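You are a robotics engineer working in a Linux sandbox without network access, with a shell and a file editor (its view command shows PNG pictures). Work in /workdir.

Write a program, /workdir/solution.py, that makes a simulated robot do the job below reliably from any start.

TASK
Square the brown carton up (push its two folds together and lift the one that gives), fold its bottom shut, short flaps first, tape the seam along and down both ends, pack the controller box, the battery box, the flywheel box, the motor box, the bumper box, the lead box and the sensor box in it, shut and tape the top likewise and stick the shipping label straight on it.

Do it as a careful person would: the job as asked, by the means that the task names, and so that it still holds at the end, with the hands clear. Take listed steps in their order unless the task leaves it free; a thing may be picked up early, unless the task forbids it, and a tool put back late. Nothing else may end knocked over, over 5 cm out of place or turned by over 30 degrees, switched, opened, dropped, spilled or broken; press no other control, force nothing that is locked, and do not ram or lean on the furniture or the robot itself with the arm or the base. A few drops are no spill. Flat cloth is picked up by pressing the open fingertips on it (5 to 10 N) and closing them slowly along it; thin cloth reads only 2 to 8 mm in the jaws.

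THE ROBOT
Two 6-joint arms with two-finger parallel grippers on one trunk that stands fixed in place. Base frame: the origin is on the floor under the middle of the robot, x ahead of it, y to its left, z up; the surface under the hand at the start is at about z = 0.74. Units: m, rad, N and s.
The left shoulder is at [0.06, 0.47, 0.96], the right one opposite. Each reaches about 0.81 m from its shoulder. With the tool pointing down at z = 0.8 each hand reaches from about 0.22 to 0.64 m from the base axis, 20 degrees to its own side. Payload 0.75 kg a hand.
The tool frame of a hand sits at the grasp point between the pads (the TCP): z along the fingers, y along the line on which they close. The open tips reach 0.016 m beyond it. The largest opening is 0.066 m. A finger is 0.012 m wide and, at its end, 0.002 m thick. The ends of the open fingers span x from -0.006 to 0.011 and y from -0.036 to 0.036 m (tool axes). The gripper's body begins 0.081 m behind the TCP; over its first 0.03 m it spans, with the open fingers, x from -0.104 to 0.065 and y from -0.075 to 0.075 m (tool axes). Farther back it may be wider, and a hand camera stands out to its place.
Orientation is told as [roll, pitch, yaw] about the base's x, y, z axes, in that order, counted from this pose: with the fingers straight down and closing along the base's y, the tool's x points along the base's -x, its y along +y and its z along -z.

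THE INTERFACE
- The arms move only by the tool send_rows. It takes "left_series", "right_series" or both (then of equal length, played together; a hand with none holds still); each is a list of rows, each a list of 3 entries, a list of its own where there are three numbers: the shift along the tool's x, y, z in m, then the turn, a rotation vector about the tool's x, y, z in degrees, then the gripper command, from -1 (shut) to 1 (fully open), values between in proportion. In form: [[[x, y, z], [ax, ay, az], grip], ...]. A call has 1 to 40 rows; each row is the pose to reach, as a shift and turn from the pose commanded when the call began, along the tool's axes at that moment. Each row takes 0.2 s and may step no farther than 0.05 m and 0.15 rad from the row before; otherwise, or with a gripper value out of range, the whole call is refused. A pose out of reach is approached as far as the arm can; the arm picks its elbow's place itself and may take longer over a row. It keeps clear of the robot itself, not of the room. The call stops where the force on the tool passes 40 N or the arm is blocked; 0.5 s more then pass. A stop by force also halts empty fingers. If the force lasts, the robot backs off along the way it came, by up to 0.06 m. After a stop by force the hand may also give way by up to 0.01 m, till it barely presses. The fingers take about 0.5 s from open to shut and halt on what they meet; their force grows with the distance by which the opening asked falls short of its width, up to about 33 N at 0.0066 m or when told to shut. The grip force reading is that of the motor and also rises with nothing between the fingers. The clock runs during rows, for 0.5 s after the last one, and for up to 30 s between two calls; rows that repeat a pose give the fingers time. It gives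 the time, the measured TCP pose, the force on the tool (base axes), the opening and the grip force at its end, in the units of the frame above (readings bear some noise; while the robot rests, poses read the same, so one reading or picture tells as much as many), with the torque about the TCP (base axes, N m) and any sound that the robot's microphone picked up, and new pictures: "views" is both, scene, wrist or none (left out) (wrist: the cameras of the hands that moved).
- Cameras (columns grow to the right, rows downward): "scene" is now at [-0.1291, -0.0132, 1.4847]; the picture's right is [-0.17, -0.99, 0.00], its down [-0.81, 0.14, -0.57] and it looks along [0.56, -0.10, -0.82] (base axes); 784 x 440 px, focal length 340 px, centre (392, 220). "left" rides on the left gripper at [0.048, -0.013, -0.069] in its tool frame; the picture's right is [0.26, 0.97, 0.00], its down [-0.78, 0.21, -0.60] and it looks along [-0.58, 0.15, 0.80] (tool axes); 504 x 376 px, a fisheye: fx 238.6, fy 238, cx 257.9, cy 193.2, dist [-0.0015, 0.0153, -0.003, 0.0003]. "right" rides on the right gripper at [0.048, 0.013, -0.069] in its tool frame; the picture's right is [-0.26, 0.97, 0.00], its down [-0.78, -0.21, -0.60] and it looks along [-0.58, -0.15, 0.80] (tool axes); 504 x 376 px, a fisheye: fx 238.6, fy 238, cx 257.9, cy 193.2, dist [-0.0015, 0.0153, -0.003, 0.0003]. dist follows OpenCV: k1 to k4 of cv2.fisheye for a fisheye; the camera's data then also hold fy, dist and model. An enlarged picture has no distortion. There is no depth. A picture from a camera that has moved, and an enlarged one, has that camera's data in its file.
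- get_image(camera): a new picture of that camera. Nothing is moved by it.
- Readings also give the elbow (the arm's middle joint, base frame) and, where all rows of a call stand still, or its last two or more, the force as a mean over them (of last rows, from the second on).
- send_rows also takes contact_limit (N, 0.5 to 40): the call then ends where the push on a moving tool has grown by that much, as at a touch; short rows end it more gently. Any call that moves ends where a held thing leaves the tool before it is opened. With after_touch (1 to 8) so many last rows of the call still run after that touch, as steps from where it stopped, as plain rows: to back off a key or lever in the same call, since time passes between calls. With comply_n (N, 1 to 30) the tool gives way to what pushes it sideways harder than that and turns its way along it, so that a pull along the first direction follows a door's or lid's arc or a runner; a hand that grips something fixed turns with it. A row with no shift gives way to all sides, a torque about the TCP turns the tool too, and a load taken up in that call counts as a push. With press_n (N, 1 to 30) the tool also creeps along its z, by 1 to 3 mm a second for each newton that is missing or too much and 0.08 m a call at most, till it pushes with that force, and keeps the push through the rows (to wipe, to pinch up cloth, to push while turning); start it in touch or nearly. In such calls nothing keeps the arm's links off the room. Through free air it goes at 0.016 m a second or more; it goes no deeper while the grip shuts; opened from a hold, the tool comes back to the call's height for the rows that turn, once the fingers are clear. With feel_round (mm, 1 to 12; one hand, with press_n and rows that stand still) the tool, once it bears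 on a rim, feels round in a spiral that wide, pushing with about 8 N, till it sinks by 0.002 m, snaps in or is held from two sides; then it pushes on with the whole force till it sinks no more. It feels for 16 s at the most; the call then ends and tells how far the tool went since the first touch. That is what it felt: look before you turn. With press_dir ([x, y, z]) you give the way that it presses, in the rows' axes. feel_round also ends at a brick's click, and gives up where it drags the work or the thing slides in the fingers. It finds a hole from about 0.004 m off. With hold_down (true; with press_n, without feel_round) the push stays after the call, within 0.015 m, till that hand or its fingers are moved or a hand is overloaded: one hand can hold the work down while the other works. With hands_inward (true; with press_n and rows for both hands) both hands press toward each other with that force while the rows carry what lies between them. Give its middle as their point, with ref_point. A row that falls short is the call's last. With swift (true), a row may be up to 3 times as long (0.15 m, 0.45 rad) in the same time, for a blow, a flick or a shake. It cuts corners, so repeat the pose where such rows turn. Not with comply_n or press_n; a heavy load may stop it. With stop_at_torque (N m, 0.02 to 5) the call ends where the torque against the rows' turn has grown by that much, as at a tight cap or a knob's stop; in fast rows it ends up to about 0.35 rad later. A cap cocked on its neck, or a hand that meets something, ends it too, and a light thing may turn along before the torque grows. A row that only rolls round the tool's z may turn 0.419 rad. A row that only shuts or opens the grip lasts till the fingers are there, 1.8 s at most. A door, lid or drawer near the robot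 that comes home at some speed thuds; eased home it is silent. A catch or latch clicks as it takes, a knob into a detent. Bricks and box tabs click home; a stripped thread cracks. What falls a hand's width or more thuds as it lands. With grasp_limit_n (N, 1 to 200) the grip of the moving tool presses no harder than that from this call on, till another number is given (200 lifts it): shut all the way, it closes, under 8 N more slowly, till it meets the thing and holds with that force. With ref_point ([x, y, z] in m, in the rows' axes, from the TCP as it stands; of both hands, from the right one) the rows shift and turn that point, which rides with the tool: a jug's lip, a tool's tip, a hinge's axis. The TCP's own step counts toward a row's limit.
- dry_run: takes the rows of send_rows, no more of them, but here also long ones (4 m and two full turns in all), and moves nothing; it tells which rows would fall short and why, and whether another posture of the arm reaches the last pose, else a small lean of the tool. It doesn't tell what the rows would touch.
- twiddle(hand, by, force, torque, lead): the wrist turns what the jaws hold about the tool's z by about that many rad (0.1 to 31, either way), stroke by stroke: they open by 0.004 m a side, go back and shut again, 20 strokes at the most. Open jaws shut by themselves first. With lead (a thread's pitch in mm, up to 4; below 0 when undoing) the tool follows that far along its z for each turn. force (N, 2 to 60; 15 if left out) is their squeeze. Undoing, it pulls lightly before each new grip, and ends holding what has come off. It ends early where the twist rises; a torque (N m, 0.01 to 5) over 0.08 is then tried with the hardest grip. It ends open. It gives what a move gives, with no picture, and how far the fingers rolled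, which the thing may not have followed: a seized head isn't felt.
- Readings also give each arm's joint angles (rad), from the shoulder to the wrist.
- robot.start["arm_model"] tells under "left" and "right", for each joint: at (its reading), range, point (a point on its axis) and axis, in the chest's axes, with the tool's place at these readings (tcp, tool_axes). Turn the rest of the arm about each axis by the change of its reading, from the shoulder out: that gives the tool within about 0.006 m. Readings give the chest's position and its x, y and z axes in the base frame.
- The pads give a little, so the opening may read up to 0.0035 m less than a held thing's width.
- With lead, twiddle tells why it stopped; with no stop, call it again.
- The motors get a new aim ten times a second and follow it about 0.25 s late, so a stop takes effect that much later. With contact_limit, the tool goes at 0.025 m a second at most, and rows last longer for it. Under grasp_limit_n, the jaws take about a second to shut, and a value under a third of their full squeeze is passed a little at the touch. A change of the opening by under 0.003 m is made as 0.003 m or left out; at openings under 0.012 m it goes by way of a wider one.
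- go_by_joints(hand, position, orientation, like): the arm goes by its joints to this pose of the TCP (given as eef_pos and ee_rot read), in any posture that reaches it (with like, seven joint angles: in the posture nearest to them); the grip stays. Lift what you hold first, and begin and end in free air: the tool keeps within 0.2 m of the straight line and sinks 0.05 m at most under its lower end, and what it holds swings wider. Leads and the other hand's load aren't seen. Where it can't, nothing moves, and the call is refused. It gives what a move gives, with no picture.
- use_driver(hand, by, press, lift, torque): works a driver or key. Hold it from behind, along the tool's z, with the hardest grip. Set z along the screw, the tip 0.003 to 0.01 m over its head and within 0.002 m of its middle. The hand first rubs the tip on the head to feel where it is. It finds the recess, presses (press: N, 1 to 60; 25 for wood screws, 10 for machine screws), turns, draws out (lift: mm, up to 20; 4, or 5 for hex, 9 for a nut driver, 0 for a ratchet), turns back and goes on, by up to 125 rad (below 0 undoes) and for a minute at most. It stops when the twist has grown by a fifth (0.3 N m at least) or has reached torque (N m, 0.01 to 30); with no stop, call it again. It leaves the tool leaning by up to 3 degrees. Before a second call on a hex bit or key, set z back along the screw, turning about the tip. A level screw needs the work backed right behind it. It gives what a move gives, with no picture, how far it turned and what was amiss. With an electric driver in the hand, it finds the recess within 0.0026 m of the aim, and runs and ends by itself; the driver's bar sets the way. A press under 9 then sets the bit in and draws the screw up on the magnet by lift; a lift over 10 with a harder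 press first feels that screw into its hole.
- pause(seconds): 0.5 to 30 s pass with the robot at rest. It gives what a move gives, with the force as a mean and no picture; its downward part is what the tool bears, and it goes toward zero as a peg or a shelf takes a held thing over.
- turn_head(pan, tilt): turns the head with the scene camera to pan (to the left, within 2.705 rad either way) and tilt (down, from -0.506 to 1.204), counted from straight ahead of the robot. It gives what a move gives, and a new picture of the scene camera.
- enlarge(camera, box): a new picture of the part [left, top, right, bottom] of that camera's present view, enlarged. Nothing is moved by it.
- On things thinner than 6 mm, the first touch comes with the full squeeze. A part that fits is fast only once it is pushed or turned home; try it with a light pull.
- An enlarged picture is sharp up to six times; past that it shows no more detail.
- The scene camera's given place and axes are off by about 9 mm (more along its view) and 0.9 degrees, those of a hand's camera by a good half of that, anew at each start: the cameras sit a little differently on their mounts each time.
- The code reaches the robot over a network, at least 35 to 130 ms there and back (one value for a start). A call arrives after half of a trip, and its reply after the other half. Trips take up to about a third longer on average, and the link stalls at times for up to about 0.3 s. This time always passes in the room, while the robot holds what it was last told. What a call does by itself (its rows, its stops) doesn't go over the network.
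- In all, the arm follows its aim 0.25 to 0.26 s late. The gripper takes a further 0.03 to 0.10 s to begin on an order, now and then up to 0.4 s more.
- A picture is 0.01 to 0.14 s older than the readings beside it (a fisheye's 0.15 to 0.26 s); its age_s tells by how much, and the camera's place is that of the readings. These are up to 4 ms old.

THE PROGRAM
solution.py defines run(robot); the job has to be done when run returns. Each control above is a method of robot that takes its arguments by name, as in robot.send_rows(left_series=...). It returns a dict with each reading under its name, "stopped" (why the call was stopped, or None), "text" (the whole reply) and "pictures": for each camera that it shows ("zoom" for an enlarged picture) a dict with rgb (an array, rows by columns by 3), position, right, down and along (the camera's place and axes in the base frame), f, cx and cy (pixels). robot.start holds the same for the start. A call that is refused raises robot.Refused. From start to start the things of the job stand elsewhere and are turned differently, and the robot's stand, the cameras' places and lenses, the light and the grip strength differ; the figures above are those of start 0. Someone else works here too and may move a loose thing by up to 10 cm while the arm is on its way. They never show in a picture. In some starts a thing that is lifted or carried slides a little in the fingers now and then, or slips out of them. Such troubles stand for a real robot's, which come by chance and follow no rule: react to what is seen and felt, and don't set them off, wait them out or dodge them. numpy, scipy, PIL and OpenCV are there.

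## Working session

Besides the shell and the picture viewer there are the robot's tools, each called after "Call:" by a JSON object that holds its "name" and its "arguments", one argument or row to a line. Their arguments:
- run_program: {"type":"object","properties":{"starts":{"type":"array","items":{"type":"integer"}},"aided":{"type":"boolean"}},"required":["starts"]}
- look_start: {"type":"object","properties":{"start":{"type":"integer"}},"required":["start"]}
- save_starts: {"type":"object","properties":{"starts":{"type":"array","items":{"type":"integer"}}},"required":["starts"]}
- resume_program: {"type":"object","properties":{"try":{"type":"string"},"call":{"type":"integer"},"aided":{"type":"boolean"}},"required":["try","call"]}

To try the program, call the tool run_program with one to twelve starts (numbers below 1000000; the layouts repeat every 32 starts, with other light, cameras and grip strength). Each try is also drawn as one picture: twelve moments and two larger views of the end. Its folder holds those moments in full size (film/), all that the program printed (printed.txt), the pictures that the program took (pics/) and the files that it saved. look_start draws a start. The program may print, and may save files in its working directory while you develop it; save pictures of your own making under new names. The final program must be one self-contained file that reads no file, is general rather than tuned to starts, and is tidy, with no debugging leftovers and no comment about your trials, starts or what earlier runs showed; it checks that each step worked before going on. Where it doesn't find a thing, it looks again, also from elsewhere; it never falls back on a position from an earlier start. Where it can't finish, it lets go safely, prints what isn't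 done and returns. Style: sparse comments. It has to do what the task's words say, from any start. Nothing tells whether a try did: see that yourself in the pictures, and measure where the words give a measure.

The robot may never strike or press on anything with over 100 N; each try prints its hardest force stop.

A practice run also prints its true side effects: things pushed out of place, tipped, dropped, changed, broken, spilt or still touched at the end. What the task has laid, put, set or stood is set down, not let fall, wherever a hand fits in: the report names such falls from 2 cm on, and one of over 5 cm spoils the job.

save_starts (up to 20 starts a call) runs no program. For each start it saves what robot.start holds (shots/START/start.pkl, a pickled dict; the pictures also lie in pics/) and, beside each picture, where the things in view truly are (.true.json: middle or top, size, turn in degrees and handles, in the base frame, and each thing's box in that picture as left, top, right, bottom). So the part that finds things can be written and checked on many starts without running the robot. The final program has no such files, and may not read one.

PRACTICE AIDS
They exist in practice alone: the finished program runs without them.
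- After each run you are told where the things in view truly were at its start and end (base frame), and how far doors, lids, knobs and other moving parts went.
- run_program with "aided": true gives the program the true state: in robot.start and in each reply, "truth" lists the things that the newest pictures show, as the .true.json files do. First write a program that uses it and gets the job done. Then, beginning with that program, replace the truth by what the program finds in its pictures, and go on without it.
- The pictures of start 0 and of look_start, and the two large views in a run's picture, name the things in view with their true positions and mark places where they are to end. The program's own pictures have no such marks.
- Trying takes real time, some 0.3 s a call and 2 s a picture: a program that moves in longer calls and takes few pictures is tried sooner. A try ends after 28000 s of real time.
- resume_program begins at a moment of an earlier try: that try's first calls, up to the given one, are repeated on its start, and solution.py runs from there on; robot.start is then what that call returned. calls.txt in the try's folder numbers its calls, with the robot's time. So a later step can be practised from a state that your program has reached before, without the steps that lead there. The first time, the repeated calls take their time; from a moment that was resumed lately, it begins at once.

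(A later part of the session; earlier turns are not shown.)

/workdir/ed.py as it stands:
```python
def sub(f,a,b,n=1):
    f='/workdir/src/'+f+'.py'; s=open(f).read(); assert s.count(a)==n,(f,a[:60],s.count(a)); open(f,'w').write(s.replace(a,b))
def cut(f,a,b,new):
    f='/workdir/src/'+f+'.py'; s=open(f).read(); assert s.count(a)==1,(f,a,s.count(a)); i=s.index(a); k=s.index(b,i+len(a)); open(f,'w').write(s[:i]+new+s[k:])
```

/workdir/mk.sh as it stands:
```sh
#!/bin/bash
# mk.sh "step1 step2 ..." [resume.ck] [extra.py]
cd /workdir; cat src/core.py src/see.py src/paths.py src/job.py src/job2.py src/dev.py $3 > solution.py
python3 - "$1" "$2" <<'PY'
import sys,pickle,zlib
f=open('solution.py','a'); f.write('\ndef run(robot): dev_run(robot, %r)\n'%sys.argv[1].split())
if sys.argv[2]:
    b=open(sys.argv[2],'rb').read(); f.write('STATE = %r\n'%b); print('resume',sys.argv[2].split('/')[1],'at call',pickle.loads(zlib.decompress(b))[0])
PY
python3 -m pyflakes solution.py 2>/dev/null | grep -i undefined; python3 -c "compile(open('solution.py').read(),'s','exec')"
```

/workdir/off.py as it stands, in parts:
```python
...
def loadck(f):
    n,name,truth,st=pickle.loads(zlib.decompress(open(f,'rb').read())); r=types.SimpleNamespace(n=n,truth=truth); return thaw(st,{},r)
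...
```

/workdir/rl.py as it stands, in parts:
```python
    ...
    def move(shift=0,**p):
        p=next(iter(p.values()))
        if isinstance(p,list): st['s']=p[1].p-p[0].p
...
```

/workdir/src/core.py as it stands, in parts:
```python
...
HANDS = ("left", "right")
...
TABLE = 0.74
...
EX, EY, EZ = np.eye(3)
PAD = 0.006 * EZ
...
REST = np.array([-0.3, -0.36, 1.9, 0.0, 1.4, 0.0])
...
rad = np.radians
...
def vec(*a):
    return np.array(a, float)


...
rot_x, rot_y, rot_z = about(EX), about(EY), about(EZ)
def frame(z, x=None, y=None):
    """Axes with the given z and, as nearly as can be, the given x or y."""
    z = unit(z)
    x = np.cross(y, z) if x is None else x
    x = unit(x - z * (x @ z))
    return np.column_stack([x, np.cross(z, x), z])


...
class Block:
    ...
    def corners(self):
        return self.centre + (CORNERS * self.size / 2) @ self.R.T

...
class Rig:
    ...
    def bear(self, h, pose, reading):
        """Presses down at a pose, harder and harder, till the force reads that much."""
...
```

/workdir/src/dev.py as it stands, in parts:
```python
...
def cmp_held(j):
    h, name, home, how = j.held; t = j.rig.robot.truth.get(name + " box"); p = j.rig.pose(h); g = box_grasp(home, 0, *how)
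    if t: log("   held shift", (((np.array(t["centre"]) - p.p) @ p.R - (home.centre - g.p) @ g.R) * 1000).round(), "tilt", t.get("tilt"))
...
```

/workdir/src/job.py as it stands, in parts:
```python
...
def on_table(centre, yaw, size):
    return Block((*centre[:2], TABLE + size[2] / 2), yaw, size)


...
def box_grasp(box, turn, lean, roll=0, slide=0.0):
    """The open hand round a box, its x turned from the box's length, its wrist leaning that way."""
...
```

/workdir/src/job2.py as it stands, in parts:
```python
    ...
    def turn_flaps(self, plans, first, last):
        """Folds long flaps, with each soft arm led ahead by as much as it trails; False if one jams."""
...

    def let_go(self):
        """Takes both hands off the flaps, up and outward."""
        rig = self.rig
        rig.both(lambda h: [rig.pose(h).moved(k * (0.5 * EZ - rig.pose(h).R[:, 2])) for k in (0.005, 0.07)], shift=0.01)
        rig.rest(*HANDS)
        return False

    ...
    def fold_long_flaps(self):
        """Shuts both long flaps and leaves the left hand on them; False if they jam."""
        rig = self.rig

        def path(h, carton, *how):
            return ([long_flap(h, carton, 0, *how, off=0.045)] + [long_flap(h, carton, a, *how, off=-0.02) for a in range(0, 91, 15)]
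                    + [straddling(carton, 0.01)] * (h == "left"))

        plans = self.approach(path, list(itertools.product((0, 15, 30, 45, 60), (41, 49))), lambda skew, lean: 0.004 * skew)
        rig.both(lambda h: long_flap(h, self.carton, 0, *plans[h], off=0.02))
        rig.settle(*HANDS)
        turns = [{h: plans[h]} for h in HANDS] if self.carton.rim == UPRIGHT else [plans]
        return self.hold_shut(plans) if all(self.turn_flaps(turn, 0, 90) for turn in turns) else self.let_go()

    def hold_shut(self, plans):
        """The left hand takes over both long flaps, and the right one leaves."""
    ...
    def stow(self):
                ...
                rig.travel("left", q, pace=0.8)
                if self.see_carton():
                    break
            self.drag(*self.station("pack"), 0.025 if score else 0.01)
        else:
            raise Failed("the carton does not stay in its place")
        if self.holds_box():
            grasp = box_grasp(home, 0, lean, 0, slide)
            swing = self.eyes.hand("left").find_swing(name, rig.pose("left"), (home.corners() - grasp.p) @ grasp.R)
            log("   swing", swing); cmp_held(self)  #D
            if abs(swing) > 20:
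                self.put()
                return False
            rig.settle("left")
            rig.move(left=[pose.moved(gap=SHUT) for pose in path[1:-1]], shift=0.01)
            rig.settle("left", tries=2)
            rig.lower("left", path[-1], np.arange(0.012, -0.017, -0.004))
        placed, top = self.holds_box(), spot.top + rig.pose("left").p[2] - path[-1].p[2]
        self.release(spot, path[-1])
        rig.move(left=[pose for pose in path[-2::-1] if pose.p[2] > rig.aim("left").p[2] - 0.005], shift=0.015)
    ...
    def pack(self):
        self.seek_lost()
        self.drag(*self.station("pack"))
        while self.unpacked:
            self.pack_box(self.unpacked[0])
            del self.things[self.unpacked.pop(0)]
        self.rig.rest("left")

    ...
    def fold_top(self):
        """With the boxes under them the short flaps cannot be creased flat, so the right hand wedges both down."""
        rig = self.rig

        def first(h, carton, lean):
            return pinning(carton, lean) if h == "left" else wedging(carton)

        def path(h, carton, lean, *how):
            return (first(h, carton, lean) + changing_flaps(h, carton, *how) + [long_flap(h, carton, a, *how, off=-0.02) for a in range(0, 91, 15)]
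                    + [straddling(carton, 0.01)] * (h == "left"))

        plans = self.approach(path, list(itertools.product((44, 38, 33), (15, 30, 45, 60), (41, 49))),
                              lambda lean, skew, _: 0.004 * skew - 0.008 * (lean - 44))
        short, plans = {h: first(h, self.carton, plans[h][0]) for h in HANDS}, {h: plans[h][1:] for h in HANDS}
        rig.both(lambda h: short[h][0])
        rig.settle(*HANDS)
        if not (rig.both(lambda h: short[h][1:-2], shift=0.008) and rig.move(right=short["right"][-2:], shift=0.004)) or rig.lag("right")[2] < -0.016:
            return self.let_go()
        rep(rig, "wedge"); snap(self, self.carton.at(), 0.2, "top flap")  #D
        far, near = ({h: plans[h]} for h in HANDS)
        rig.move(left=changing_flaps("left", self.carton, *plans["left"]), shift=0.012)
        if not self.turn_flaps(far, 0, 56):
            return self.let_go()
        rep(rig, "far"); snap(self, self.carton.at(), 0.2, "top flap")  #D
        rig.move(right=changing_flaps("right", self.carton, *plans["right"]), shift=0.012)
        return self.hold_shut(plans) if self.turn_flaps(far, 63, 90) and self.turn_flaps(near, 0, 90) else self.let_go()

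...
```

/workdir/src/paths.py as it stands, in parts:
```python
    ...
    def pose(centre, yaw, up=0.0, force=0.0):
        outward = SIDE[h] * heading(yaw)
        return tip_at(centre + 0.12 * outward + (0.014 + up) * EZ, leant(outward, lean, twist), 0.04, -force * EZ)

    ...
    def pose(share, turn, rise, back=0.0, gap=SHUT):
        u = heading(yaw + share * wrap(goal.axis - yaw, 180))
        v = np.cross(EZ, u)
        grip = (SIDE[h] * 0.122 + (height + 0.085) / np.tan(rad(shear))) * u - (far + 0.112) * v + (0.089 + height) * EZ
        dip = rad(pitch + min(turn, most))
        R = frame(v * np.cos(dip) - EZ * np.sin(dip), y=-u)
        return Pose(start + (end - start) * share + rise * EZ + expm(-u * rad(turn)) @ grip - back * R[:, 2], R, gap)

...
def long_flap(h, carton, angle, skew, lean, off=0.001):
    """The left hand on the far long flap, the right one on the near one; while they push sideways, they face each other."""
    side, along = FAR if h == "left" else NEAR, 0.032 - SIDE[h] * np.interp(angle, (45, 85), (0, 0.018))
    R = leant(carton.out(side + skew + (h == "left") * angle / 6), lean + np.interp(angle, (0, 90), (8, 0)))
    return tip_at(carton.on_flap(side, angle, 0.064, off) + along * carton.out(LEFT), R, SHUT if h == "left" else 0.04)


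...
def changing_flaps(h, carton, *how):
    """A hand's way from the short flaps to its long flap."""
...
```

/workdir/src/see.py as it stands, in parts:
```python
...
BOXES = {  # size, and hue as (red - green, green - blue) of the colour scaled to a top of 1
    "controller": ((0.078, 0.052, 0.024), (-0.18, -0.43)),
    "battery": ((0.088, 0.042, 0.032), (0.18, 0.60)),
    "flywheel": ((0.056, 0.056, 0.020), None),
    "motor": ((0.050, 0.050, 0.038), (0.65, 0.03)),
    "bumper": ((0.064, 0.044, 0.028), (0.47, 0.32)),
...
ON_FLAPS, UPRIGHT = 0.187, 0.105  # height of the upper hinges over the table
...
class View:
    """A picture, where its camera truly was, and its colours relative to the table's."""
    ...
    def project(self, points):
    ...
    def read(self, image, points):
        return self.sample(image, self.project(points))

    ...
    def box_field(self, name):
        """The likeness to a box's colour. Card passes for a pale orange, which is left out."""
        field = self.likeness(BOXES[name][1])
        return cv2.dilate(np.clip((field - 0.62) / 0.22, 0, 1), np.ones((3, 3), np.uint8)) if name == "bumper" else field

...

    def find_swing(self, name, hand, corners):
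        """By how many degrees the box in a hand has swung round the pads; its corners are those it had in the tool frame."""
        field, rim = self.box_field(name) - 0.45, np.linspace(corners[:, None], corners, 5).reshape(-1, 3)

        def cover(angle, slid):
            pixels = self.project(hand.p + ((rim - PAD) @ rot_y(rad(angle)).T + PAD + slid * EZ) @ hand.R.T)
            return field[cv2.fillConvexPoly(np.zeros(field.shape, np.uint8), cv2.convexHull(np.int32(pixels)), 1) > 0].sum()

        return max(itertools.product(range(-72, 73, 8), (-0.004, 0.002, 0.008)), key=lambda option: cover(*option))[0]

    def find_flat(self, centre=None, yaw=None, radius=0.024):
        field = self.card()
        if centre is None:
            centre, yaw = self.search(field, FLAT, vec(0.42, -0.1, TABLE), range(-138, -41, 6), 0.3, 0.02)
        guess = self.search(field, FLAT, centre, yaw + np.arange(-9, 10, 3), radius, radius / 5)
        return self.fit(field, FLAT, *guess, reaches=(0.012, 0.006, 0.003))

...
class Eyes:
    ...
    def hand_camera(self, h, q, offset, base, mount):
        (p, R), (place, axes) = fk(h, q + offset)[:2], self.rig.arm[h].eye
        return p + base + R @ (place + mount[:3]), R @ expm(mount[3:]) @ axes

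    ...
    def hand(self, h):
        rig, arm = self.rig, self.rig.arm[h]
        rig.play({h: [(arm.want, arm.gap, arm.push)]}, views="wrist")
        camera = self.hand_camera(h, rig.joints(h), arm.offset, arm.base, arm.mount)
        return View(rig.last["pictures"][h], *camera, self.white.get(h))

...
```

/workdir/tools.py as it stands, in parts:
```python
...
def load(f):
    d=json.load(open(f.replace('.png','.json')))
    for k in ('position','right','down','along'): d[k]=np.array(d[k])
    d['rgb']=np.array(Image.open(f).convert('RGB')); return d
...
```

View /tmp/m.png

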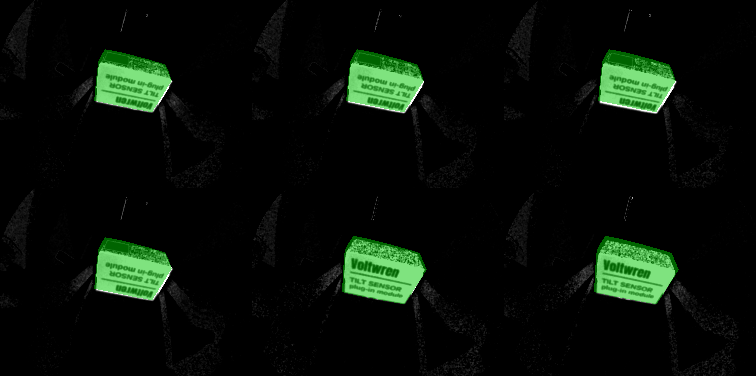

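```bash
cd /workdir && cat > /tmp/e1.py <<'EOF'
from ed import *
cut('see','    def find_swing(','    def find_flat(','''    def has_swung(self, name, hand, corners):
        """Whether the box in a hand has clearly swung round the pads; its corners are those it had in the tool frame."""
        field = cv2.morphologyEx(self.box_field(name), cv2.MORPH_CLOSE, np.ones((9, 9), np.uint8)) - 0.4
        rim = np.linspace(corners[:, None], corners, 5).reshape(-1, 3)

        def cover(angle, slid):
            pixels = self.project(hand.p + ((rim - PAD) @ rot_y(rad(angle)).T + PAD + slid * EZ) @ hand.R.T)
            return field[cv2.fillConvexPoly(np.zeros(field.shape, np.uint8), cv2.convexHull(np.int32(pixels)), 1) > 0]

        angles = np.arange(-72, 73, 8)
        scores = np.array([max(cover(angle, slid).sum() for slid in (-0.004, 0.002, 0.008)) for angle in angles]) / cover(0, 0).size
        log("   swing", angles[scores.argmax()], round(scores.max() - scores[np.abs(angles) < 20].max(), 3), round(scores.max(), 2))  #D
        return scores.max() > scores[np.abs(angles) < 20].max() + 0.025

''')
sub('job2','''            swing = self.eyes.hand("left").find_swing(name, rig.pose("left"), (home.corners() - grasp.p) @ grasp.R)
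            log("   swing", swing); cmp_held(self)  #D
            if abs(swing) > 20:
''','''            swung = self.eyes.hand("left").has_swung(name, rig.pose("left"), (home.corners() - grasp.p) @ grasp.R)
            cmp_held(self)  #D
            if swung:
''')
EOF
python3 /tmp/e1.py; grep -h -A1 "^   swing" runs/*/log.txt | awk '/swing/{s=$2} /held shift/{if (s>20||s<-20) print s,$0}' | sort | uniq -c | head -20; grep -l -E "^   swing (-?[2-7][0-9])" runs/*/log.txt; cat > /tmp/t.py <<'EOF'
exec(open('/workdir/off.py').read())
import glob
log=print
def chk(run,pic,name,how):
    j=loadck(glob.glob(f'runs/{run}/pack.ck')[0]); g=j.rig; arm=g.arm['left']; q=REST
    p=load(f'runs/{run}/pics/{pic}_left.png'); v=View(p,*j.eyes.hand_camera('left',q,arm.offset,arm.base,arm.mount),j.eyes.white.get('left'))
    size=np.array(BOXES[name][0]); home=on_table(vec(.4,.2,TABLE),0,size[[1,0,2]] if name=='sensor' else size)
    grasp=box_grasp(home,0,how[0],0,how[1]); return v.has_swung(name,arm.pose(q),(home.corners()-grasp.p)@grasp.R)
for k in (746,776,808,874): chk('117_start0',k,'sensor',(8,0.))
for k in (804,835): chk('117_start33',k,'sensor',(8,0.))
EOF
python3 /tmp/t.py
```

```text
      1 -24    held shift [ 3. -6. -2.] tilt 18
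      1 -24    held shift [ 6. -4. -0.] tilt 18
      1 -24    held shift [ 6. -4. -1.] tilt 18
      1 -24    held shift [-1.  5.  0.] tilt 17
      1 -24    held shift [0. 5. 1.] tilt 17
      1 -32    held shift [ 0.  4. -1.] tilt 18
      1 -32    held shift [ 4. -5. -7.] tilt 18
      1 -56    held shift [ 2. -5.  1.] tilt 18
      1 -56    held shift [ 4. -6.  1.] tilt 18
      1 -56    held shift [-0.  6.  0.] tilt 18
      1 -64    held shift [ 4. -6. -0.] tilt 18
      1 -64    held shift [-1. -2.  1.] tilt 18
      1 24    held shift [ 1. -3. -3.] tilt 40
      1 32    held shift [ 2. -3. -0.] tilt 43
      1 32    held shift [ 2. -4.  1.] tilt 40
      1 32    held shift [ 3. -4. -2.] tilt 40
      1 40    held shift [ 3. -4.  1.] tilt 39
      1 64    held shift [ 4. -6. -0.] tilt 18
      1 72    held shift [ 4. -4. -4.] tilt 18
      1 72    held shift [-1.  1. -3.] tilt 19
runs/103_start3/log.txt
runs/105_start0/log.txt
runs/105_start5/log.txt
runs/108_start6/log.txt
runs/109_start9/log.txt
runs/114_start12/log.txt
runs/117_start0/log.txt
runs/117_start33/log.txt
   swing -8 0.0 0.34
   swing -8 0.0 0.34
   swing -16 0.0 0.35
   swing -8 0.0 0.34
   swing -8 0.0 0.4
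   swing -16 0.0 0.39
```

```bash
cd /workdir && grep -B8 -A10 "#957 .*STOP" runs/117_start33/log.txt | cut -c1-180; for r in runs/11[4-7]_start*; do echo "$r: $(grep -c STOP $r/log.txt) $(grep -h STOP $r/log.txt | sed -E 's/ +#([0-9]+) .*\((left|right) hand\): (.{0,14}).*/\1:\2:\3;/' | tr '\n' ' ' | cut -c1-200)"; done
```

```text
heights [0.019 0.001]
   carton [ 0.439 -0.07 ] 143 (90, 90, 90, 90) share 0.78 err [ 4. -7.] 0 tilt None bb90 bt63 bw88 fb90 ft-9 lb90 lt89 lw92 rb90 rt87 rw92
   carton [ 0.416 -0.038] 157 (90, 90, 90, 90) share 0.89 err [ 2. -6.] 0 tilt None bb90 bt50 bw88 fb90 lb90 lt89 lw92 rb90 rt86 rw92
   gun share 1.00 (array([2., 1.]), 1)
station [ 0.382 -0.14   0.74 ] 122.0 1
   carton [ 0.416 -0.038] 157 (90, 90, 90, 90) share 0.88 err [ 2. -6.] 0 tilt None bb90 bt50 bw88 fb90 lb90 lt89 lw92 rb90 rt86 rw92
agree 1.86 {'left': (315, 10, -1), 'right': (315, 0, -1)}
   carton [ 0.416 -0.038] 157 (90, 90, 90, 90) share 0.88 err [ 2. -6.] 0 tilt None bb90 bt50 bw88 fb90 lb90 lt89 lw92 rb90 rt86 rw92
   #957 send_rows STOP stopped in row 1 (right hand): the force on the tool passed its limit at 46 N (the readings are from after the stop); th
shoved #958 t=1894 l tip[ 0.404 -0.008  0.823] e[ 8.  6. 10.] r[-0. -0.  1.] F[-5. 14. -0.] w66.0
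shoved #958 t=1894 r tip[ 0.385 -0.265  0.841] e[15.  3. 28.] r[ 2. -4. -0.] F[ 4. -3. 18.] w65.7
   carton [ 0.385 -0.142] 123 (90, 90, 90, 90) share 0.84 err [ 0. -8.] 0 tilt None bb90 bt49 bw88 fb90 lb90 lt89 lw92 rb90 rt86 rw92
   carton [ 0.385 -0.142] 123 (90, 90, 90, 90) share 0.83 err [ 0. -8.] 0 tilt None bb90 bt49 bw88 fb90 lb90 lt89 lw92 rb90 rt86 rw92
agree 1.69 {'left': (45, 49), 'right': (0, 49)}
   carton [ 0.385 -0.142] 123 (90, 90, 90, 90) share 0.82 err [-0. -8.] 0 tilt None bb90 bt49 bw88 fb90 lb90 lt89 lw92 rb90 rt86 rw92
  flap 0 lead {'left': 0} -1.5 49.3
  flap 9 lead {'left': 0} -1.5 49.3
  flap 18 lead {'left': 0} -1.5 49.3
  flap 27 lead {'left': 0} -1.5 49.3
runs/114_start12: 0 
runs/114_start13: 0 
runs/114_start14: 1 310:right:the held thing; 
runs/114_start7: 3 191:left:the force on t; 886:right:the held thing; 931:right:the held thing; 
runs/114_start8: 2 579:left:the held thing; 645:left:the held thing; 
runs/114_start9: 4 94:left:the held thing; 158:left:the force on t; 366:right:the held thing; 773:right:the force on t; 
runs/115_start14: 1 312:right:the held thing; 
runs/116_start9: 0 
runs/117_start0: 0 
runs/117_start15: 3 223:left:the force on t; 349:left:the force on t; 419:left:the force on t; 
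runs/117_start2: 2 138:left:the held thing; 629:left:the held thing; 
runs/117_start33: 1 957:right:the force on t; 
runs/117_start35: 0 
runs/117_start6: 11 189:left:the force on t; 373:left:the arm was bl; 511:left:the force on t; 560:right:the force on t; 572:right:the force on t; 585:right:the force on t; 597:right:the force on t; 609:right:the force o
```

```bash
cd /workdir && sed -n '/def look_for_gun/,/def stow/p' src/job2.py
```

```text
    def look_for_gun(self, centre, yaw):
        return self.note_gun(self.eyes.scene(on_table(centre + 0.08 * heading(yaw), 0, (0.5, 0.5, 0.06)).corners()))

    def see_gun(self):
        """Looks at the lying tape gun; True if it is where it was."""
        was = self.gun
        if not (was and self.look_for_gun(*was)):
            self.search_table(self.note_gun, "tape gun")
            return False
        cmp_gun(self.rig, *self.gun, 1)  #D
        return norm(self.gun[0] - was[0]) < 0.008 and abs(self.gun[1] - was[1]) < 5

    def rate_stroke(self, carton, slant):
        path = [rolling(carton, *place) for part in tape_stroke(carton, slant) for place in part]
        return self.rig.rate("right", path, ("carton", "handle", "roll", "table", "left"), [1])

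    def can_tape(self, centre, axis, score=1.5):
        rig, arm, carton = self.rig, self.rig.arm["right"], Carton(centre, axis, self.carton.rim, CLOSED)
        self.things["carton"] = carton.block()
        arm.carry(*GUN_LOAD)
        can = self.rate_stroke(carton, 28)[0] > score and rig.rate("left", [straddling(carton)], ("carton", "right"))[0] > score
        arm.carry()
        can = can and bool(self.gun_ways())
        self.place(self.carton)
        return can

    def taping_station(self):
        """The place nearest to the usual one where the carton can be taped, with the gun and the feeder where they are."""
        self.see_gun()
        (at, axis), offs = self.station("tape"), cuboid(range(-2, 5), range(-2, 7), range(-2, 3))
        tools = [self.things[k] for k in ("handle", "roll", "feeder") if k in self.things]
        places = [(at + 0.013 * off * (1, 1, 0), axis + 3 * off[2]) for off in sorted(offs, key=norm)]
        for play in (1, 0.5, 0):
            for centre, turned in places:
                if (min(tool.distance(centre) for tool in tools) > 0.17 and self.can_tape(centre, turned, 1.75)
                        and all(self.can_tape(centre + play * 0.01 * way, turned + play * 3 * turn)
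                                for way, turn in ((EX, 1), (-EX, -1), (EY, 1), (-EY, -1)))):
                    log("station", centre, turned, play)  #D
                    return centre, turned
        raise Failed("there is no room for taping the carton")

    def bring_to_tape(self):
        """Moves the carton till the arms can tape it."""
        for within in (0.012, 0.008, 0.006):
            if not self.can_tape(self.carton.centre, self.carton.axis, 1.65):
                (self.drag if self.carton.angles[1] < 30 else self.shove)(*self.taping_station(), within)

    def holds_gun(self):
        return 0.017 < self.rig.width("right") < 0.032

    def gun_ways(self):
        return self.rig.ranked("right", lambda raised: gun_path(*self.gun, raised), [(0,), (10,), (20,), (30,)],
                               lambda raised: 0.002 * raised, ("handle", "roll", "table", "left"))

    def take_gun(self):
        rig = self.rig
        for _ in range(6):
            self.see_gun()
            ways = self.gun_ways()
            if not ways:
                break
            (raised,), q = ways[0]
            rig.enter({"right": q}, 0.056)
            centre, yaw = self.gun
            if not self.see_gun():
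                continue
            start, above, _, grasp, lifted = gun_path(centre, yaw, raised)
            rig.move(right=above)
            rig.settle("right")
            if rig.move(right=grasp, shift=0.008):
                rig.grip(3, right=SHUT)
            rep(rig, "gun", "right")  #D
            if self.holds_gun():
                if not (self.gun_out or self.gun_home and norm(centre - self.gun_home[0]) < 0.025):
                    self.gun_home = centre, yaw
                self.gun_out, self.gun_width = True, rig.width("right")
                rig.arm["right"].carry(*GUN_LOAD)
                rig.move(right=lifted.moved(gap=SHUT), shift=0.012)
                if self.holds_gun():
                    del self.things["handle"], self.things["roll"]
                    return
                self.recover_gun()
            else:
                rig.move(right=[grasp, start])
        raise Failed("the tape gun cannot be taken up")

    def recover_gun(self):
        """Finds the gun where it has fallen, and gets it on its proper side and within reach."""
        rig = self.rig
        rig.arm["right"].carry()
        rig.grip(2, right=OPEN)
        for _ in range(5):
            rig.rest("right")
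            if not self.note_fallen_gun(self.eyes.scene(cuboid((0.25, 0.72), (-0.7, -0.1), (TABLE, TABLE + 0.22)))):
                self.search_table(self.note_fallen_gun, "tape gun")
            log("fallen gun", self.gun[0][:2].round(3), round(self.gun[1]), self.gun_rest, [(t["centre"], t["yaw"], t.get("tilt")) for k, t in rig.robot.truth.items() if "gun" in k])  #D
            if self.gun_rest == GUN_RESTS[0] and abs(self.gun[1]) < 50 and self.gun_ways():
                return
            self.right_gun()
        raise Failed("the tape gun cannot be brought back")

    def right_gun(self):
        """Lifts the gun by its tail, so that it swings down in the loose jaws, and lays it at home the proper way round."""
        rig, roll, arm = self.rig, self.gun_rest[0], self.rig.arm["right"]
        lays = {twist: rig.ranked("right", lambda *how: laying_gun(*self.gun_home, roll, *how),
                                  itertools.product(((34, 34), (44, 24), (32, 4), (24, -4)), [twist + 180 * (roll == 180)], (0, -15, 15, -30, 30)),
                                  lambda leans, _, turn: 0.01 * abs(turn), ("handle", "roll", "table", "leaflet")) for twist in (0, 180)}
        ignore, cost = ("handle", "table", "leaflet"), lambda lean, twist, aside, *lift: 0.003 * abs(lean - 15) + 0.01 * abs(aside)
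        grasps = rig.ranked("right", lambda *how: dangling(*self.gun, self.gun_rest, *how),
                            itertools.product(range(-40, 61, 10), [twist for twist in lays if lays[twist]], (0, -15, 15, -28, 28)), cost, ignore)
        how, q = rig.choose("right", lambda *how: dangling(*self.gun, self.gun_rest, *how),
                            [(*how, lift) for how, _ in grasps[:10] for lift in itertools.product((0, 0.12, 0.24), (0, 0.1, 0.2))], cost, ignore)
        (_, above, grasp, lifted), (laid, start) = dangling(*self.gun, self.gun_rest, *how), lays[how[1]][0]
        *way, down, away = laying_gun(*self.gun_home, roll, *laid)
        log("right_gun", how, laid)  #D
        rig.enter({"right": q}, grasp.gap)
        rig.move(right=above)
        rig.settle("right")
        if rig.move(right=grasp, shift=0.005, contact_limit=16):
            rig.move(right=[grasp.moved(gap=SHUT)] * 8, grasp_limit_n=11)
        rep(rig, "tail", "right")  #D
        try:
            if 0.017 < rig.width("right") < 0.045:
                arm.carry([(0, 0, z, 0.05) for z in np.arange(0.04, 0.26, 0.04)], 3.5)
                rig.move(right=lifted.moved(gap=SHUT), shift=0.01)
                snap(self, lifted.p - 0.2 * EZ, 0.3, None)  #D
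                rig.travel("right", start, pace=0.4)
                rig.pause(2)
                snap(self, way[0].p - 0.2 * EZ, 0.3, None)  #D
                rig.move(right=[pose.moved(gap=SHUT) for pose in (*way, down)], shift=0.008, turn=0.05)
                snap(self, down.p, 0.3, None)  #D
                above = away
        finally:
            arm.carry()
            rig.move(right=[rig.aim("right").moved(gap=OPEN)] * 4, grasp_limit_n=200)
        rig.move(right=above.moved(gap=OPEN), shift=0.008)

    def put_gun(self):
        """Lays the gun back where it was taken from; if it has slipped out or lies askew, takes it up again."""
        rig = self.rig
        for _ in range(5):
            if not self.holds_gun():
                self.recover_gun()
                self.take_gun()
            (raised,), q = rig.choose("right", lambda raised: gun_path(*self.gun_home, raised)[::-1], [(0,), (10,), (20,), (30,)],
                                      lambda raised: 0.002 * raised, ("table", "left", "feeder", "leaflet"))
            start, above, near, grasp, _ = gun_path(*self.gun_home, raised)
            rig.travel("right", q, pace=0.7)
            rig.move(right=near.moved(gap=SHUT), shift=0.012)
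            rig.settle("right")
            if self.holds_gun():
                rig.move(right=grasp.moved(0.001 * EZ, SHUT), shift=0.004)
                rig.arm["right"].carry()
                rig.grip(2, right=SHUT)
                rig.grip(3, right=grasp.gap)
                rig.move(right=[above, start], shift=0.012)
                rig.rest("right")
                centre, yaw = self.gun_home
                if self.look_for_gun(centre, yaw) and norm(self.gun[0] - centre) < 0.022 and abs(self.gun[1] - yaw) < 15:
                    self.gun_out = False
                    return
        raise Failed("the tape gun cannot be laid back")

    def roll(self, along, up, tilt, inward=0.0, down=0.0):
        """Moves the roller; True if tape is heard to come off. The gun's twist in the jaws shows in their opening."""
        rig = self.rig
        self.gun_width = min(self.gun_width, rig.width("right"))
        twist = 0 if down else np.sign(along) * min(4000 * (rig.width("right") - self.gun_width), 15)
        pose = rolling(self.carton, along, up, tilt, inward, down, twist)
        moved = rig.move(right=pose.moved((self.droop - 0.001 * abs(twist) * (inward > 0)) * self.carton.out(NEAR), push=pose.push), shift=0.005, turn=0.03)
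        rep_roller(self, twist, inward)  #D
        if not (moved and self.holds_gun()):
            raise Failed("the tape gun has caught or slipped")
        return "rip" in rig.heard

    def roll_strip(self, force):
        """Leans on the right end till the tape takes, and lays it up that wall and along the seam; False if none comes off."""
        rig = self.rig
        rated = [(*self.rate_stroke(self.carton, slant), slant) for slant in (16, 22, 28, 36, 44)]
        score, q, slant = max(rated, key=lambda r: r[0] - 0.008 * r[2])
        if not score:
            return False
        log("slant", slant)  #D
        before, wall, edge, seam, away = tape_stroke(self.carton, slant)
        rig.travel("right", q, pace=0.7)
        if not self.holds_gun():
            return False
        for self.droop, most in ((0.004, 5), (0.016, 5), (-0.008, 5), (0.004, 8), (0.016, 8), (0.028, 8)):
            self.roll(*before[-1])
            rig.settle("right", within=0.003, tries=2)
            push = next((push for push in np.arange(0, most, 1.5) if self.roll(*wall[0], push)), None)
            if push is not None:
                for more, place in zip((2.5, 3, 3.5, 3.5, 3.5), wall[1:]):
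                    self.roll(*place, push + more)
                for place in edge:
                    self.roll(*place)
                rig.settle("right", within=0.003, tries=2)
                for place in seam:
                    self.roll(*place, down=force)
                for place in away:
                    self.roll(*place)
                return True
        for place in before[::-1]:
            self.roll(*place)
        return False

    def see_seam(self):
        """Which twelfths of the seam have tape on them, from its right end on; tape shows that the flaps are shut."""
        if self.see_flaps() < 50:
            return np.zeros(12, bool)
        carton = self.carton
        view = self.eyes.scene(Block(carton.at(), 0, (0.4, 0.4, 0.16)).corners())
        seam = view.stripe(np.array([carton.at(along) for along in np.linspace(-0.108, 0.108, 12)]), carton.out(LEFT), carton.out(NEAR))
        log("seam", seam.round(2))  #D
        top = cuboid(np.linspace(-0.07, 0.07, 11), (-0.055, -0.035, -0.016, 0.016, 0.035), (0,))
        seam = (seam > 0.15) & (seam < 0.9) & view.all_card(np.array([carton.at(*point) for point in top]))
        if seam.sum() > 2:
            self.place(Carton(carton.centre, carton.axis, carton.rim, CLOSED))
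        return seam

    def taped(self, depth):
        """Whether tape is to be seen down the right end and along the seam to its middle."""
        if not self.see_seam()[:6].all():
            return False
        carton = self.carton
        points = np.array([carton.at(-0.124, 0, -down) for down in (0.008, 0.026, depth)])
        end = self.eyes.peer("right", points[1], carton.out(LEFT) - 0.8 * EZ).stripe(points, EZ, carton.out(NEAR))
        self.rig.rest("right")
        log("taped", end.round(2))  #D
        return end.min() > 0.085

    def hold_taped(self):
        """Puts the left hand back on flaps that tape keeps shut."""
        rig = self.rig
        for _ in range(4):
            self.bring_to_tape()
            path = [straddling(self.carton, 0.06), straddling(self.carton, 0.01)]
            rig.enter({"left": rig.choose("left", lambda: path, [()], ignore=("carton",))[1]}, OPEN)
            if self.see_carton():
                rig.move(left=path[1], shift=0.01)
                return
            rig.rest("left")
        raise Failed("the carton does not stay in its place")

    def tape_half(self, shut):
        """Shuts the flaps, holds them, and tapes the right end and half the seam; once more if the strip is faulty."""
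        rig = self.rig
        if self.gun_out:
            self.put_gun()
        for force, depth in ((6, 0.044), (8, 0.044), (6, 0.03), (9, 0.03), (7, 0.03), (7, 0.03)):
            if not self.holding:
                self.hold_taped() if self.see_seam().sum() > 2 else shut()
                self.holding = True
            if self.can_tape(self.carton.centre, self.carton.axis):
                self.take_gun()
                try:
                    untouched = self.holding and rig.bear("left", straddling(self.carton), 23) and not self.roll_strip(force)
                except Failed:
                    log("  roll_tape", traceback.format_exc()[-60:])  #D
                    untouched = False
                    rig.move(right=rig.aim("right").moved(0.03 * EZ + 0.02 * unit(rig.aim("right").p - self.carton.at())), shift=0.01)
                self.put_gun()
                if untouched and self.see_carton():
                    continue
            self.unhand()
            if self.taped(depth):
                return
        raise Failed("the tape does not cover the seam and the end")

    def tape_bottom(self):
        self.tape_half(self.close_bottom)

    def tape_top(self):
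        self.tape_half(self.close_top)

    def turn_round(self):
        """The gun cannot press on the left end hard enough, so the ends change places for a second, overlapping strip."""
        at, axis = self.taping_station()
        self.shove(at, axis - 180)

    # -------------------------------------------------------------- packing

    def lay_down(self):
        """Lays the carton on its side, with its open top toward the robot."""
        rig, (at, axis) = self.rig, self.station("turn")
        for _ in range(4):
            self.keep_clear()
            self.shove(*self.station("tape"), 0.03)
            plans = self.approach(lambda h, carton, *how: sum(laying_down(h, carton, at, axis, *how), []),
                                  list(itertools.product((50, 56), (-90, 90), (-45, -35, -25, -15))), lambda lean, twist, first: -0.01 * lean, OPEN)
            paths = {h: laying_down(h, self.carton, at, axis, *plans[h]) for h in HANDS}
            rig.both(lambda h: paths[h][0])
            rig.settle(*HANDS)
            rig.both(lambda h: paths[h][1], shift=0.005)
            rep(rig, "squeezed"); log(norm(rig.pose("left").tip - rig.pose("right").tip))  #D
            rig.both(lambda h: paths[h][2], shift=0.004, turn=0.04)
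            rig.pause(2)
            for i in range(len(paths["left"][3])):
                moved = rig.both(lambda h: paths[h][3][i], shift=0.005)
                if not moved or i > 1 and rig.lag("left")[2] + rig.lag("right")[2] < -0.006:
                    break
            rep(rig, f"laid {i}")  #D
            tips = [rig.pose(h).tip for h in HANDS]
            laid = norm(tips[0] - tips[1]) > 0.195 and max(tips[0][2], tips[1][2]) < TABLE + 0.195
            rig.both(lambda h: [rig.pose(h).moved(push=k * rig.aim(h).push) for k in (1, 0.6, 0.3)] + paths[h][4], shift=0.005)
            self.tube, self.far = (vec(*at[:2], TABLE), axis - 180, 90), 0.056
            self.things["flat"] = on_table(at, axis, (0.248, 0.273, 0.178))
            standing = self.things.pop("carton")
            rig.rest(*HANDS)
            self.things["carton"] = standing
            if not self.stands(False if laid else None):
                return
        raise Failed("the carton cannot be laid on its side")

    def turn_upright(self):
        self.stand_up(UPRIGHT)

    def stow(self):
```

```bash
cd /workdir && grep -B44 "#957 .*STOP" runs/117_start33/log.txt | head -37 | cut -c1-150; grep -B3 -A3 "#773 .*STOP" runs/114_start9/log.txt | cut -c1-150
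```

```text
   carton [ 0.382 -0.138] 124 (0, 0, 0, 0) share 0.95 err [ 3. -8.] 0 tilt None bb90 bw88 fb90 lb90 lw92 rb90 rw92
   carton [ 0.382 -0.138] 124 (0, 0, 0, 0) share 0.96 err [ 3. -8.] 0 tilt None bb90 bw88 fb90 lb90 lw92 rb90 rw92
agree 1.61 {'left': (38, 45, 49), 'right': (44, 45, 41)}
   carton [ 0.381 -0.137] 124 (0, 0, 0, 0) share 0.96 err [ 2. -7.] 0 tilt None bb90 bw88 fb90 lb90 lw92 rb90 rw92
wedge #913 t=1800 l tip[ 0.337 -0.07   0.839] e[ 2. -3.  4.] r[-1. -1. -1.] F[ 1. -2.  4.] w0.0
wedge #913 t=1800 r tip[ 0.389 -0.133  0.817] e[1. 0. 0.] r[ 0. -0.  0.] F[1. 1. 3.] w65.4
   T back t=-1; front t=-0; left t=104; right t=102
  flap 0 lead {'left': 1} -0.1 -0.8
  flap 9 lead {'left': 1} -0.1 -0.8
  flap 19 lead {'left': 5} -0.1 2.7
  flap 28 lead {'left': 13} -0.1 9.0
  flap 37 lead {'left': 18} -0.1 18.3
  flap 47 lead {'left': 23} -0.1 29.0
  flap 56 lead {'left': 22} -0.1 46.7
far #922 t=1816 l tip[ 0.396 -0.092  0.884] e[16.  2. 20.] r[-2. -2.  2.] F[ 9. -4.  4.] w0.0
far #922 t=1816 r tip[ 0.387 -0.134  0.815] e[-1. -1. -2.] r[-0. -0.  0.] F[-2. -1.  4.] w65.2
   T back t=54; front t=-0; left t=104; right t=103
  flap 63 lead {'left': 21} 3.0 49.6
  flap 72 lead {'left': 27} 3.0 51.6
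  flap 81 lead {'left': 15} 2.8 84.5
  flap 90 lead {'left': 13} 2.7 85.1
  flap 0 lead {'right': 0} 2.6 90.0
  flap 9 lead {'right': 2} 9.4 90.1
  flap 18 lead {'right': 0} 7.8 90.2
  flap 27 lead {'right': 0} 10.2 90.3
  flap 36 lead {'right': 0} 6.4 85.4
  flap 45 lead {'right': 0} 6.6 82.5
  flap 54 lead {'right': 0} 8.9 80.2
  flap 63 lead {'right': 0} 6.5 77.0
  flap 72 lead {'right': 0} 5.8 74.7
  flap 81 lead {'right': 0} 5.7 74.1
  flap 90 lead {'right': 0} 5.1 74.2
long #939 t=1840 l tip[ 0.374 -0.085  0.849] e[ 1. -2. 15.] r[-1. -2. -0.] F[ 1. -1.  4.] w0.0
long #939 t=1840 r tip[ 0.357 -0.14   0.845] e[ 2. -2. -2.] r[-0. -0. -1.] F[-4. -3.  2.] w41.4
   T back b=90; back t=74; front b=90; front t=4; left b=90; left t=89; right b=90; right t=89
hold #944 t=1857 l tip[ 0.35  -0.079  0.863] e[ 7.  0. 11.] r[-1. -1.  1.] F[ 2.  3. 15.] w63.6
heights [0.019 0.001]
   carton [0.393 0.009] 160 (90, 90, 90, 90) share 0.91 err [2. 2.] 1 tilt None bb90 bt33 bw88 fb90 lb90 lt88 lw92 rb90 rt83 rw92
agree 1.88 {'left': (315, 0, -1), 'right': (315, 0, -1)}
   carton [0.392 0.01 ] 160 (90, 90, 90, 90) share 0.85 err [1. 3.] 1 tilt None bb90 bt33 bw88 fb90 lb90 lt88 lw92 rb90 rt83 rw92
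   #773 send_rows STOP stopped in row 1 (right hand): the force on the tool passed its limit at 44 N (the readings are from after the stop); th
shoved #774 t=1582 l tip[0.42  0.033 0.821] e[6. 5. 8.] r[-0. -0.  0.] F[-5. 15. -1.] w66.0
shoved #774 t=1582 r tip[ 0.416 -0.23   0.84 ] e[13.  0. 27.] r[ 2. -3. -0.] F[ 5. -2. 12.] w66.0
   carton [ 0.409 -0.096] 124 (90, 90, 90, 90) share 0.82 err [1. 1.] 1 tilt None bb90 bt39 bw88 fb90 lb90 lt88 lw92 rb90 rt84 rw92
```

```bash
cd /workdir && cat > /tmp/e1.py <<'EOF'
from ed import *
sub('job2','''    def let_go(self):''','''    def turn_one_by_one(self, plans, first):
        """The left hand bears on the far flap once that is down, or the near one would push the carton away."""
        far, near = ({h: plans[h]} for h in HANDS)
        return (self.turn_flaps(far, first, 90) and self.rig.bear("left", long_flap("left", self.carton, 90, *plans["left"]), 13)
                and self.turn_flaps(near, 0, 90))

    def let_go(self):''')
sub('job2','''        turns = [{h: plans[h]} for h in HANDS] if self.carton.rim == UPRIGHT else [plans]
        return self.hold_shut(plans) if all(self.turn_flaps(turn, 0, 90) for turn in turns) else self.let_go()
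''','''        folded = self.turn_one_by_one(plans, 0) if self.carton.rim == UPRIGHT else self.turn_flaps(plans, 0, 90)
        return self.hold_shut(plans) if folded else self.let_go()
''')
sub('job2','''        far, near = ({h: plans[h]} for h in HANDS)
        rig.move(left=changing_flaps("left", self.carton, *plans["left"]), shift=0.012)
        if not self.turn_flaps(far, 0, 56):''','''        rig.move(left=changing_flaps("left", self.carton, *plans["left"]), shift=0.012)
        if not self.turn_flaps({"left": plans["left"]}, 0, 56):''')
sub('job2','''self.turn_flaps(far, 63, 90) and self.turn_flaps(near, 0, 90) else''','''self.turn_one_by_one(plans, 63) else''')
EOF
python3 /tmp/e1.py; sed -n '/def see_label/,$p' src/job2.py; ./mk.sh "stand_up tape_bottom1" runs/117_start6/stand_up.ck
```

```text
    def see_label(self):
        """Looks at the label on its feeder; True if it is where it was."""
        was = self.label
        if not (was and self.note_label(self.eyes.scene(on_table(was[0], 0, (0.4, 0.4, 0.08)).corners()))):
            self.search_table(self.note_label, "label")
            return False
        return norm(self.label[0] - was[0]) < 0.006 and abs(self.label[1] - was[1]) < 4

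    def peel_label(self):
        """Takes the label off its feeder, and notes the side that the hand is rolled to."""
        rig = self.rig
        for _ in range(4):
            self.shove(*self.station("label"), 0.018)
            self.see_label()
            how, q = rig.choose("right", lambda *how: peeling(*self.label, *how), itertools.product((15, 22, 30, 38, 45), (1, -1)),
                                lambda pitch, roll: 0.007 * pitch, ("feeder", "leaflet"))
            path = peeling(*self.label, *how)
            rig.enter({"right": q}, path[0].gap)
            if not self.see_label():
                rig.rest("right")
                continue
            rig.move(right=path[1], shift=0.01)
            rig.settle("right")
            if rig.move(right=path[2], shift=0.005):
                rig.grip(3, right=SHUT)
                log("peel", how); rep(rig, "pinch", "right")  #D
                rig.move(right=path[3:], shift=0.005)
                rig.arm["right"].carry(LABEL_LOAD)
                self.label_roll = how[1]
                return
            rig.move(right=path[1::-1], shift=0.01)
            rig.rest("right")
        raise Failed("the label cannot be taken off its feeder")

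    def sight_label(self, profile):
        spot = self.carton.at(0, LABEL_OFF)
        found = self.eyes.scene(Block(spot + 0.03 * EZ, 0, (0.2, 0.3, 0.06)).corners()).find_label_over(spot, self.carton.axis, profile)
        cmp_label(self, *found)  #D
        return found

    def bring_label(self):
        """The right hand brings the label over the carton, and the left one waits beside it."""
        rig = self.rig
        for _ in range(4):
            self.see_carton()
            carton = self.carton
            how, q = rig.choose("right", lambda *how: sum(labelling(carton.at(0, LABEL_OFF), carton.axis, *how), []),
                                itertools.product((28, 32, 36), (self.label_roll,)), lambda pitch, roll: 0.01 * pitch, ("carton", "left"))
            rig.travel("right", q, pace=0.6)
            waiting = [dabbing(carton, 0.12, 0.05), dabbing(carton, 0.05), dabbing(carton, -0.05)]
            rig.enter({"left": rig.choose("left", lambda: waiting, [()], ignore=("carton", "right"))[1]}, waiting[0].gap)
            if self.see_carton():
                self.place(carton)
                return how
            rig.rest("left")
        raise Failed("the carton does not stay in its place")

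    def lay_label(self, pitch, roll):
        """Lines the label up by eye and lays it down; gives the hand's way out, or None if it has no label."""
        rig = self.rig
        goal = spot, axis = self.carton.at(0, LABEL_OFF), self.carton.axis
        for _ in range(4):
            lay, away = labelling(spot, axis, pitch, roll)
            rig.move(right=lay[1], shift=0.006)
            rig.settle("right")
            centre, yaw, share = self.sight_label(label_profile(pitch, pitch + 13, 0.016))
            if share < 0.3:
                rig.move(right=lay[0])
                return None
            if norm(centre - goal[0]) < 0.003 and abs(yaw - goal[1]) < 2:
                break
            spot, axis = goal[0] + rot_z(rad(goal[1] - yaw)) @ (spot - centre), axis + goal[1] - yaw
        rig.move(right=lay[2:], shift=0.004)
        return away

    def dab(self, along, gap=0.034):
        rig = self.rig
        rig.move(left=[rig.aim("left").moved(0.01 * EZ), dabbing(self.carton, along, 0.01, gap)], shift=0.008)
        rig.bear("left", dabbing(self.carton, along, 0, gap), 11)

    def stick_label(self):
        rig = self.rig
        for _ in range(3):
            if self.label_roll is None:
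                self.peel_label()
            away, self.label_roll = self.lay_label(*self.bring_label()), None
            rig.arm["right"].carry()
            if away:
                rig.move(left=dabbing(self.carton, 0.045, 0.02), shift=0.01)
                for along in (0.045, 0.018, -0.006):
                    self.dab(along)
                rig.grip(3, right=away[0].gap)
                rig.move(right=away, shift=0.004)
                rig.rest("right")
                for along in (-0.02, -0.035, -0.05):
                    self.dab(along, 0.02)
                rig.withdraw("left")
                return
            rig.rest(*HANDS)
        raise Failed("the label does not come off its feeder")

    def press_label(self):
        rig = self.rig
        waiting = [dabbing(self.carton, -0.048, 0.04, 0.054), dabbing(self.carton, 0.048, 0.04, 0.054)]
        rig.enter({"left": rig.choose("left", lambda: waiting, [()], ignore=("carton",))[1]}, waiting[0].gap)
        for along in np.linspace(-0.048, 0.048, 6):
            self.dab(along, 0.054)
        rig.withdraw("left")
        rig.rest("left")
        self.see_carton()
        centre, yaw, share = self.sight_label([(-0.057, 0), (0.057, 0)])
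        if share < 0.55 or abs(yaw - self.carton.axis) > 6:
            raise Failed("the label does not lie flat and straight on the carton")

    # -------------------------------------------------------------- troubles

    def stand_clear(self):
        """Puts down what the hands hold and takes them out of the way, as far as that can be done."""
        rig = self.rig

        def leave(h):
            if rig.clearance(h, rig.joints(h)[None])[0] < 0.01:
                if not len(rig.arm[h].load):
                    rig.grip(2, **{h: max(rig.width(h), 0.03)})
                rig.withdraw(h)

        self.holding = False
        for h in HANDS:
            rig.arm[h].lose(rig.joints(h))
        for action in (lambda: leave("right"), lambda: leave("left"), lambda: self.held and self.put(),
                       lambda: self.gun_out and self.put_gun(), lambda: rig.rest("left"), lambda: rig.rest("right")):
            with contextlib.suppress(Failed, rig.robot.Refused):
                action()


STEPS = (("calibrating the cameras", Job.calibrate), ("finding the things", Job.survey), ("making room", Job.clear),
         ("squaring the carton", Job.square), ("standing it up", Job.stand_up),
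         ("shutting and taping its bottom", Job.tape_bottom), ("turning it round", Job.turn_round), ("taping the other end", Job.tape_bottom),
         ("laying it down", Job.lay_down), ("standing it upright", Job.turn_upright), ("packing the boxes", Job.pack),
         ("shutting and taping its top", Job.tape_top), ("turning it round", Job.turn_round), ("taping the other end", Job.tape_top),
         ("sticking the label on", Job.stick_label), ("pressing it down", Job.press_label))


def run(robot):
    job = Job(robot)
    for done, (_, step) in enumerate(STEPS):
        for _ in range(2):
            try:
                step(job)
                break
            except (Failed, robot.Refused) as trouble:
                print(f"Trouble: {trouble}.")
                job.stand_clear()
        else:
            print("Not done: " + ", ".join(what for what, _ in STEPS[done:]) + ".")
            return
    print("The carton is packed, taped and labelled.")
resume 117_start6 at call 329
```

Call:
{"name": "resume_program", "arguments": {
  "try": "117_start6",
  "call": 329,
  "aided": true
}}

```text
start 6: the program ran to its end; ended at 1141 s after 191 calls; force stops 1, the hardest at 40 N; side effects: none; picture: runs/118_start6/film.png
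truly, at the start (base frame, m): brown carton middle [0.44, 0.01, 0.742], turned -97.0 degrees; controller box middle [0.433, 0.253, 0.752], turned -36.0 degrees; brown carton inside top [0.395, 0.016, 0.828], turned -97.0 degrees; battery box middle [0.346, 0.374, 0.756], turned -58.0 degrees; flywheel box middle [0.462, 0.429, 0.75], turned 15.0 degrees; motor box middle [0.335, 0.206, 0.759], turned -43.0 degrees; bumper box middle [0.635, 0.118, 0.754], turned 131.0 degrees; lead box middle [0.552, 0.309, 0.753], turned 155.0 degrees; sensor box middle [0.557, 0.212, 0.751], turned 35.0 degrees; shipping label middle [0.72, -0.287, 0.815], turned -95.0 degrees; brown carton back bottom flap middle [0.325, -0.146, 0.752], turned to 0.0 degrees (shut 90.0, open 0.0); brown carton back wall middle [0.418, -0.158, 0.752], turned to 178.0 degrees (shut 90.0, open 0.0); brown carton front bottom flap middle [0.347, 0.022, 0.742], turned to 0.0 degrees (shut 90.0, open 0.0); brown carton left bottom flap middle [0.355, 0.057, 0.749], turned to 0.0 degrees (shut 90.0, open 0.0); brown carton left wall middle [0.444, 0.045, 0.749], turned to 2.0 degrees (shut 90.0, open 0.0); brown carton back top flap middle [0.511, -0.17, 0.752], turned to 0.0 degrees (shut 90.0, open 0.0)
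truly, at the end (base frame, m): brown carton middle [0.343, -0.184, 0.876], turned -54.0 degrees; controller box middle [0.433, 0.253, 0.752], turned -36.0 degrees; brown carton inside top [0.413, -0.132, 0.921], turned -54.0 degrees; battery box middle [0.346, 0.374, 0.756], turned -58.0 degrees; flywheel box middle [0.462, 0.429, 0.75], turned 15.0 degrees; motor box middle [0.372, 0.53, 0.759], turned -179.0 degrees; bumper box middle [0.466, 0.535, 0.754], turned 90.0 degrees; lead box middle [0.552, 0.309, 0.753], turned 155.0 degrees; sensor box middle [0.557, 0.212, 0.751], turned 35.0 degrees; shipping label middle [0.72, -0.287, 0.815], turned -95.0 degrees; red tape gun middle [0.495, -0.44, 0.769], turned -20.0 degrees; brown carton right wall middle [0.484, -0.228, 0.876], turned to 92.0 degrees (shut 90.0, open 0.0); brown carton right bottom flap middle [0.457, -0.194, 0.921], turned to 93.2 degrees (shut 90.0, open 0.0); brown carton front bottom flap middle [0.378, -0.158, 0.927], turned to 90.3 degrees (shut 90.0, open 0.0)
truly, parts that move: brown carton back bottom flap turns from 90 (shut) to 0 (open) degrees: 0 at the start, -0.2 to 90.4 on the way, 90.4 at the end; brown carton back wall turns from 90 (shut) to 0 (open) degrees: 178 at the start, 45 to 178 on the way, 88 at the end; brown carton front bottom flap turns from 90 (shut) to 0 (open) degrees: 0 at the start, -0.8 to 90.4 on the way, 90.3 at the end; brown carton left bottom flap turns from 90 (shut) to 0 (open) degrees: 0 at the start, -0.4 to 154.7 on the way, 94.1 at the end; brown carton left wall turns from 90 (shut) to 0 (open) degrees: 2 at the start, 2 to 135 on the way, 92 at the end; brown carton back top flap turns from 90 (shut) to 0 (open) degrees: 0 at the start, 0 to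 0.8 on the way, 0.8 at the end; brown carton front top flap turns from 90 (shut) to 0 (open) degrees: 0 at the start, 0 to 0.6 on the way, 0.6 at the end; brown carton left top flap turns from 90 (shut) to 0 (open) degrees: 0 at the start, 0 to 0.1 on the way, 0 at the end
```

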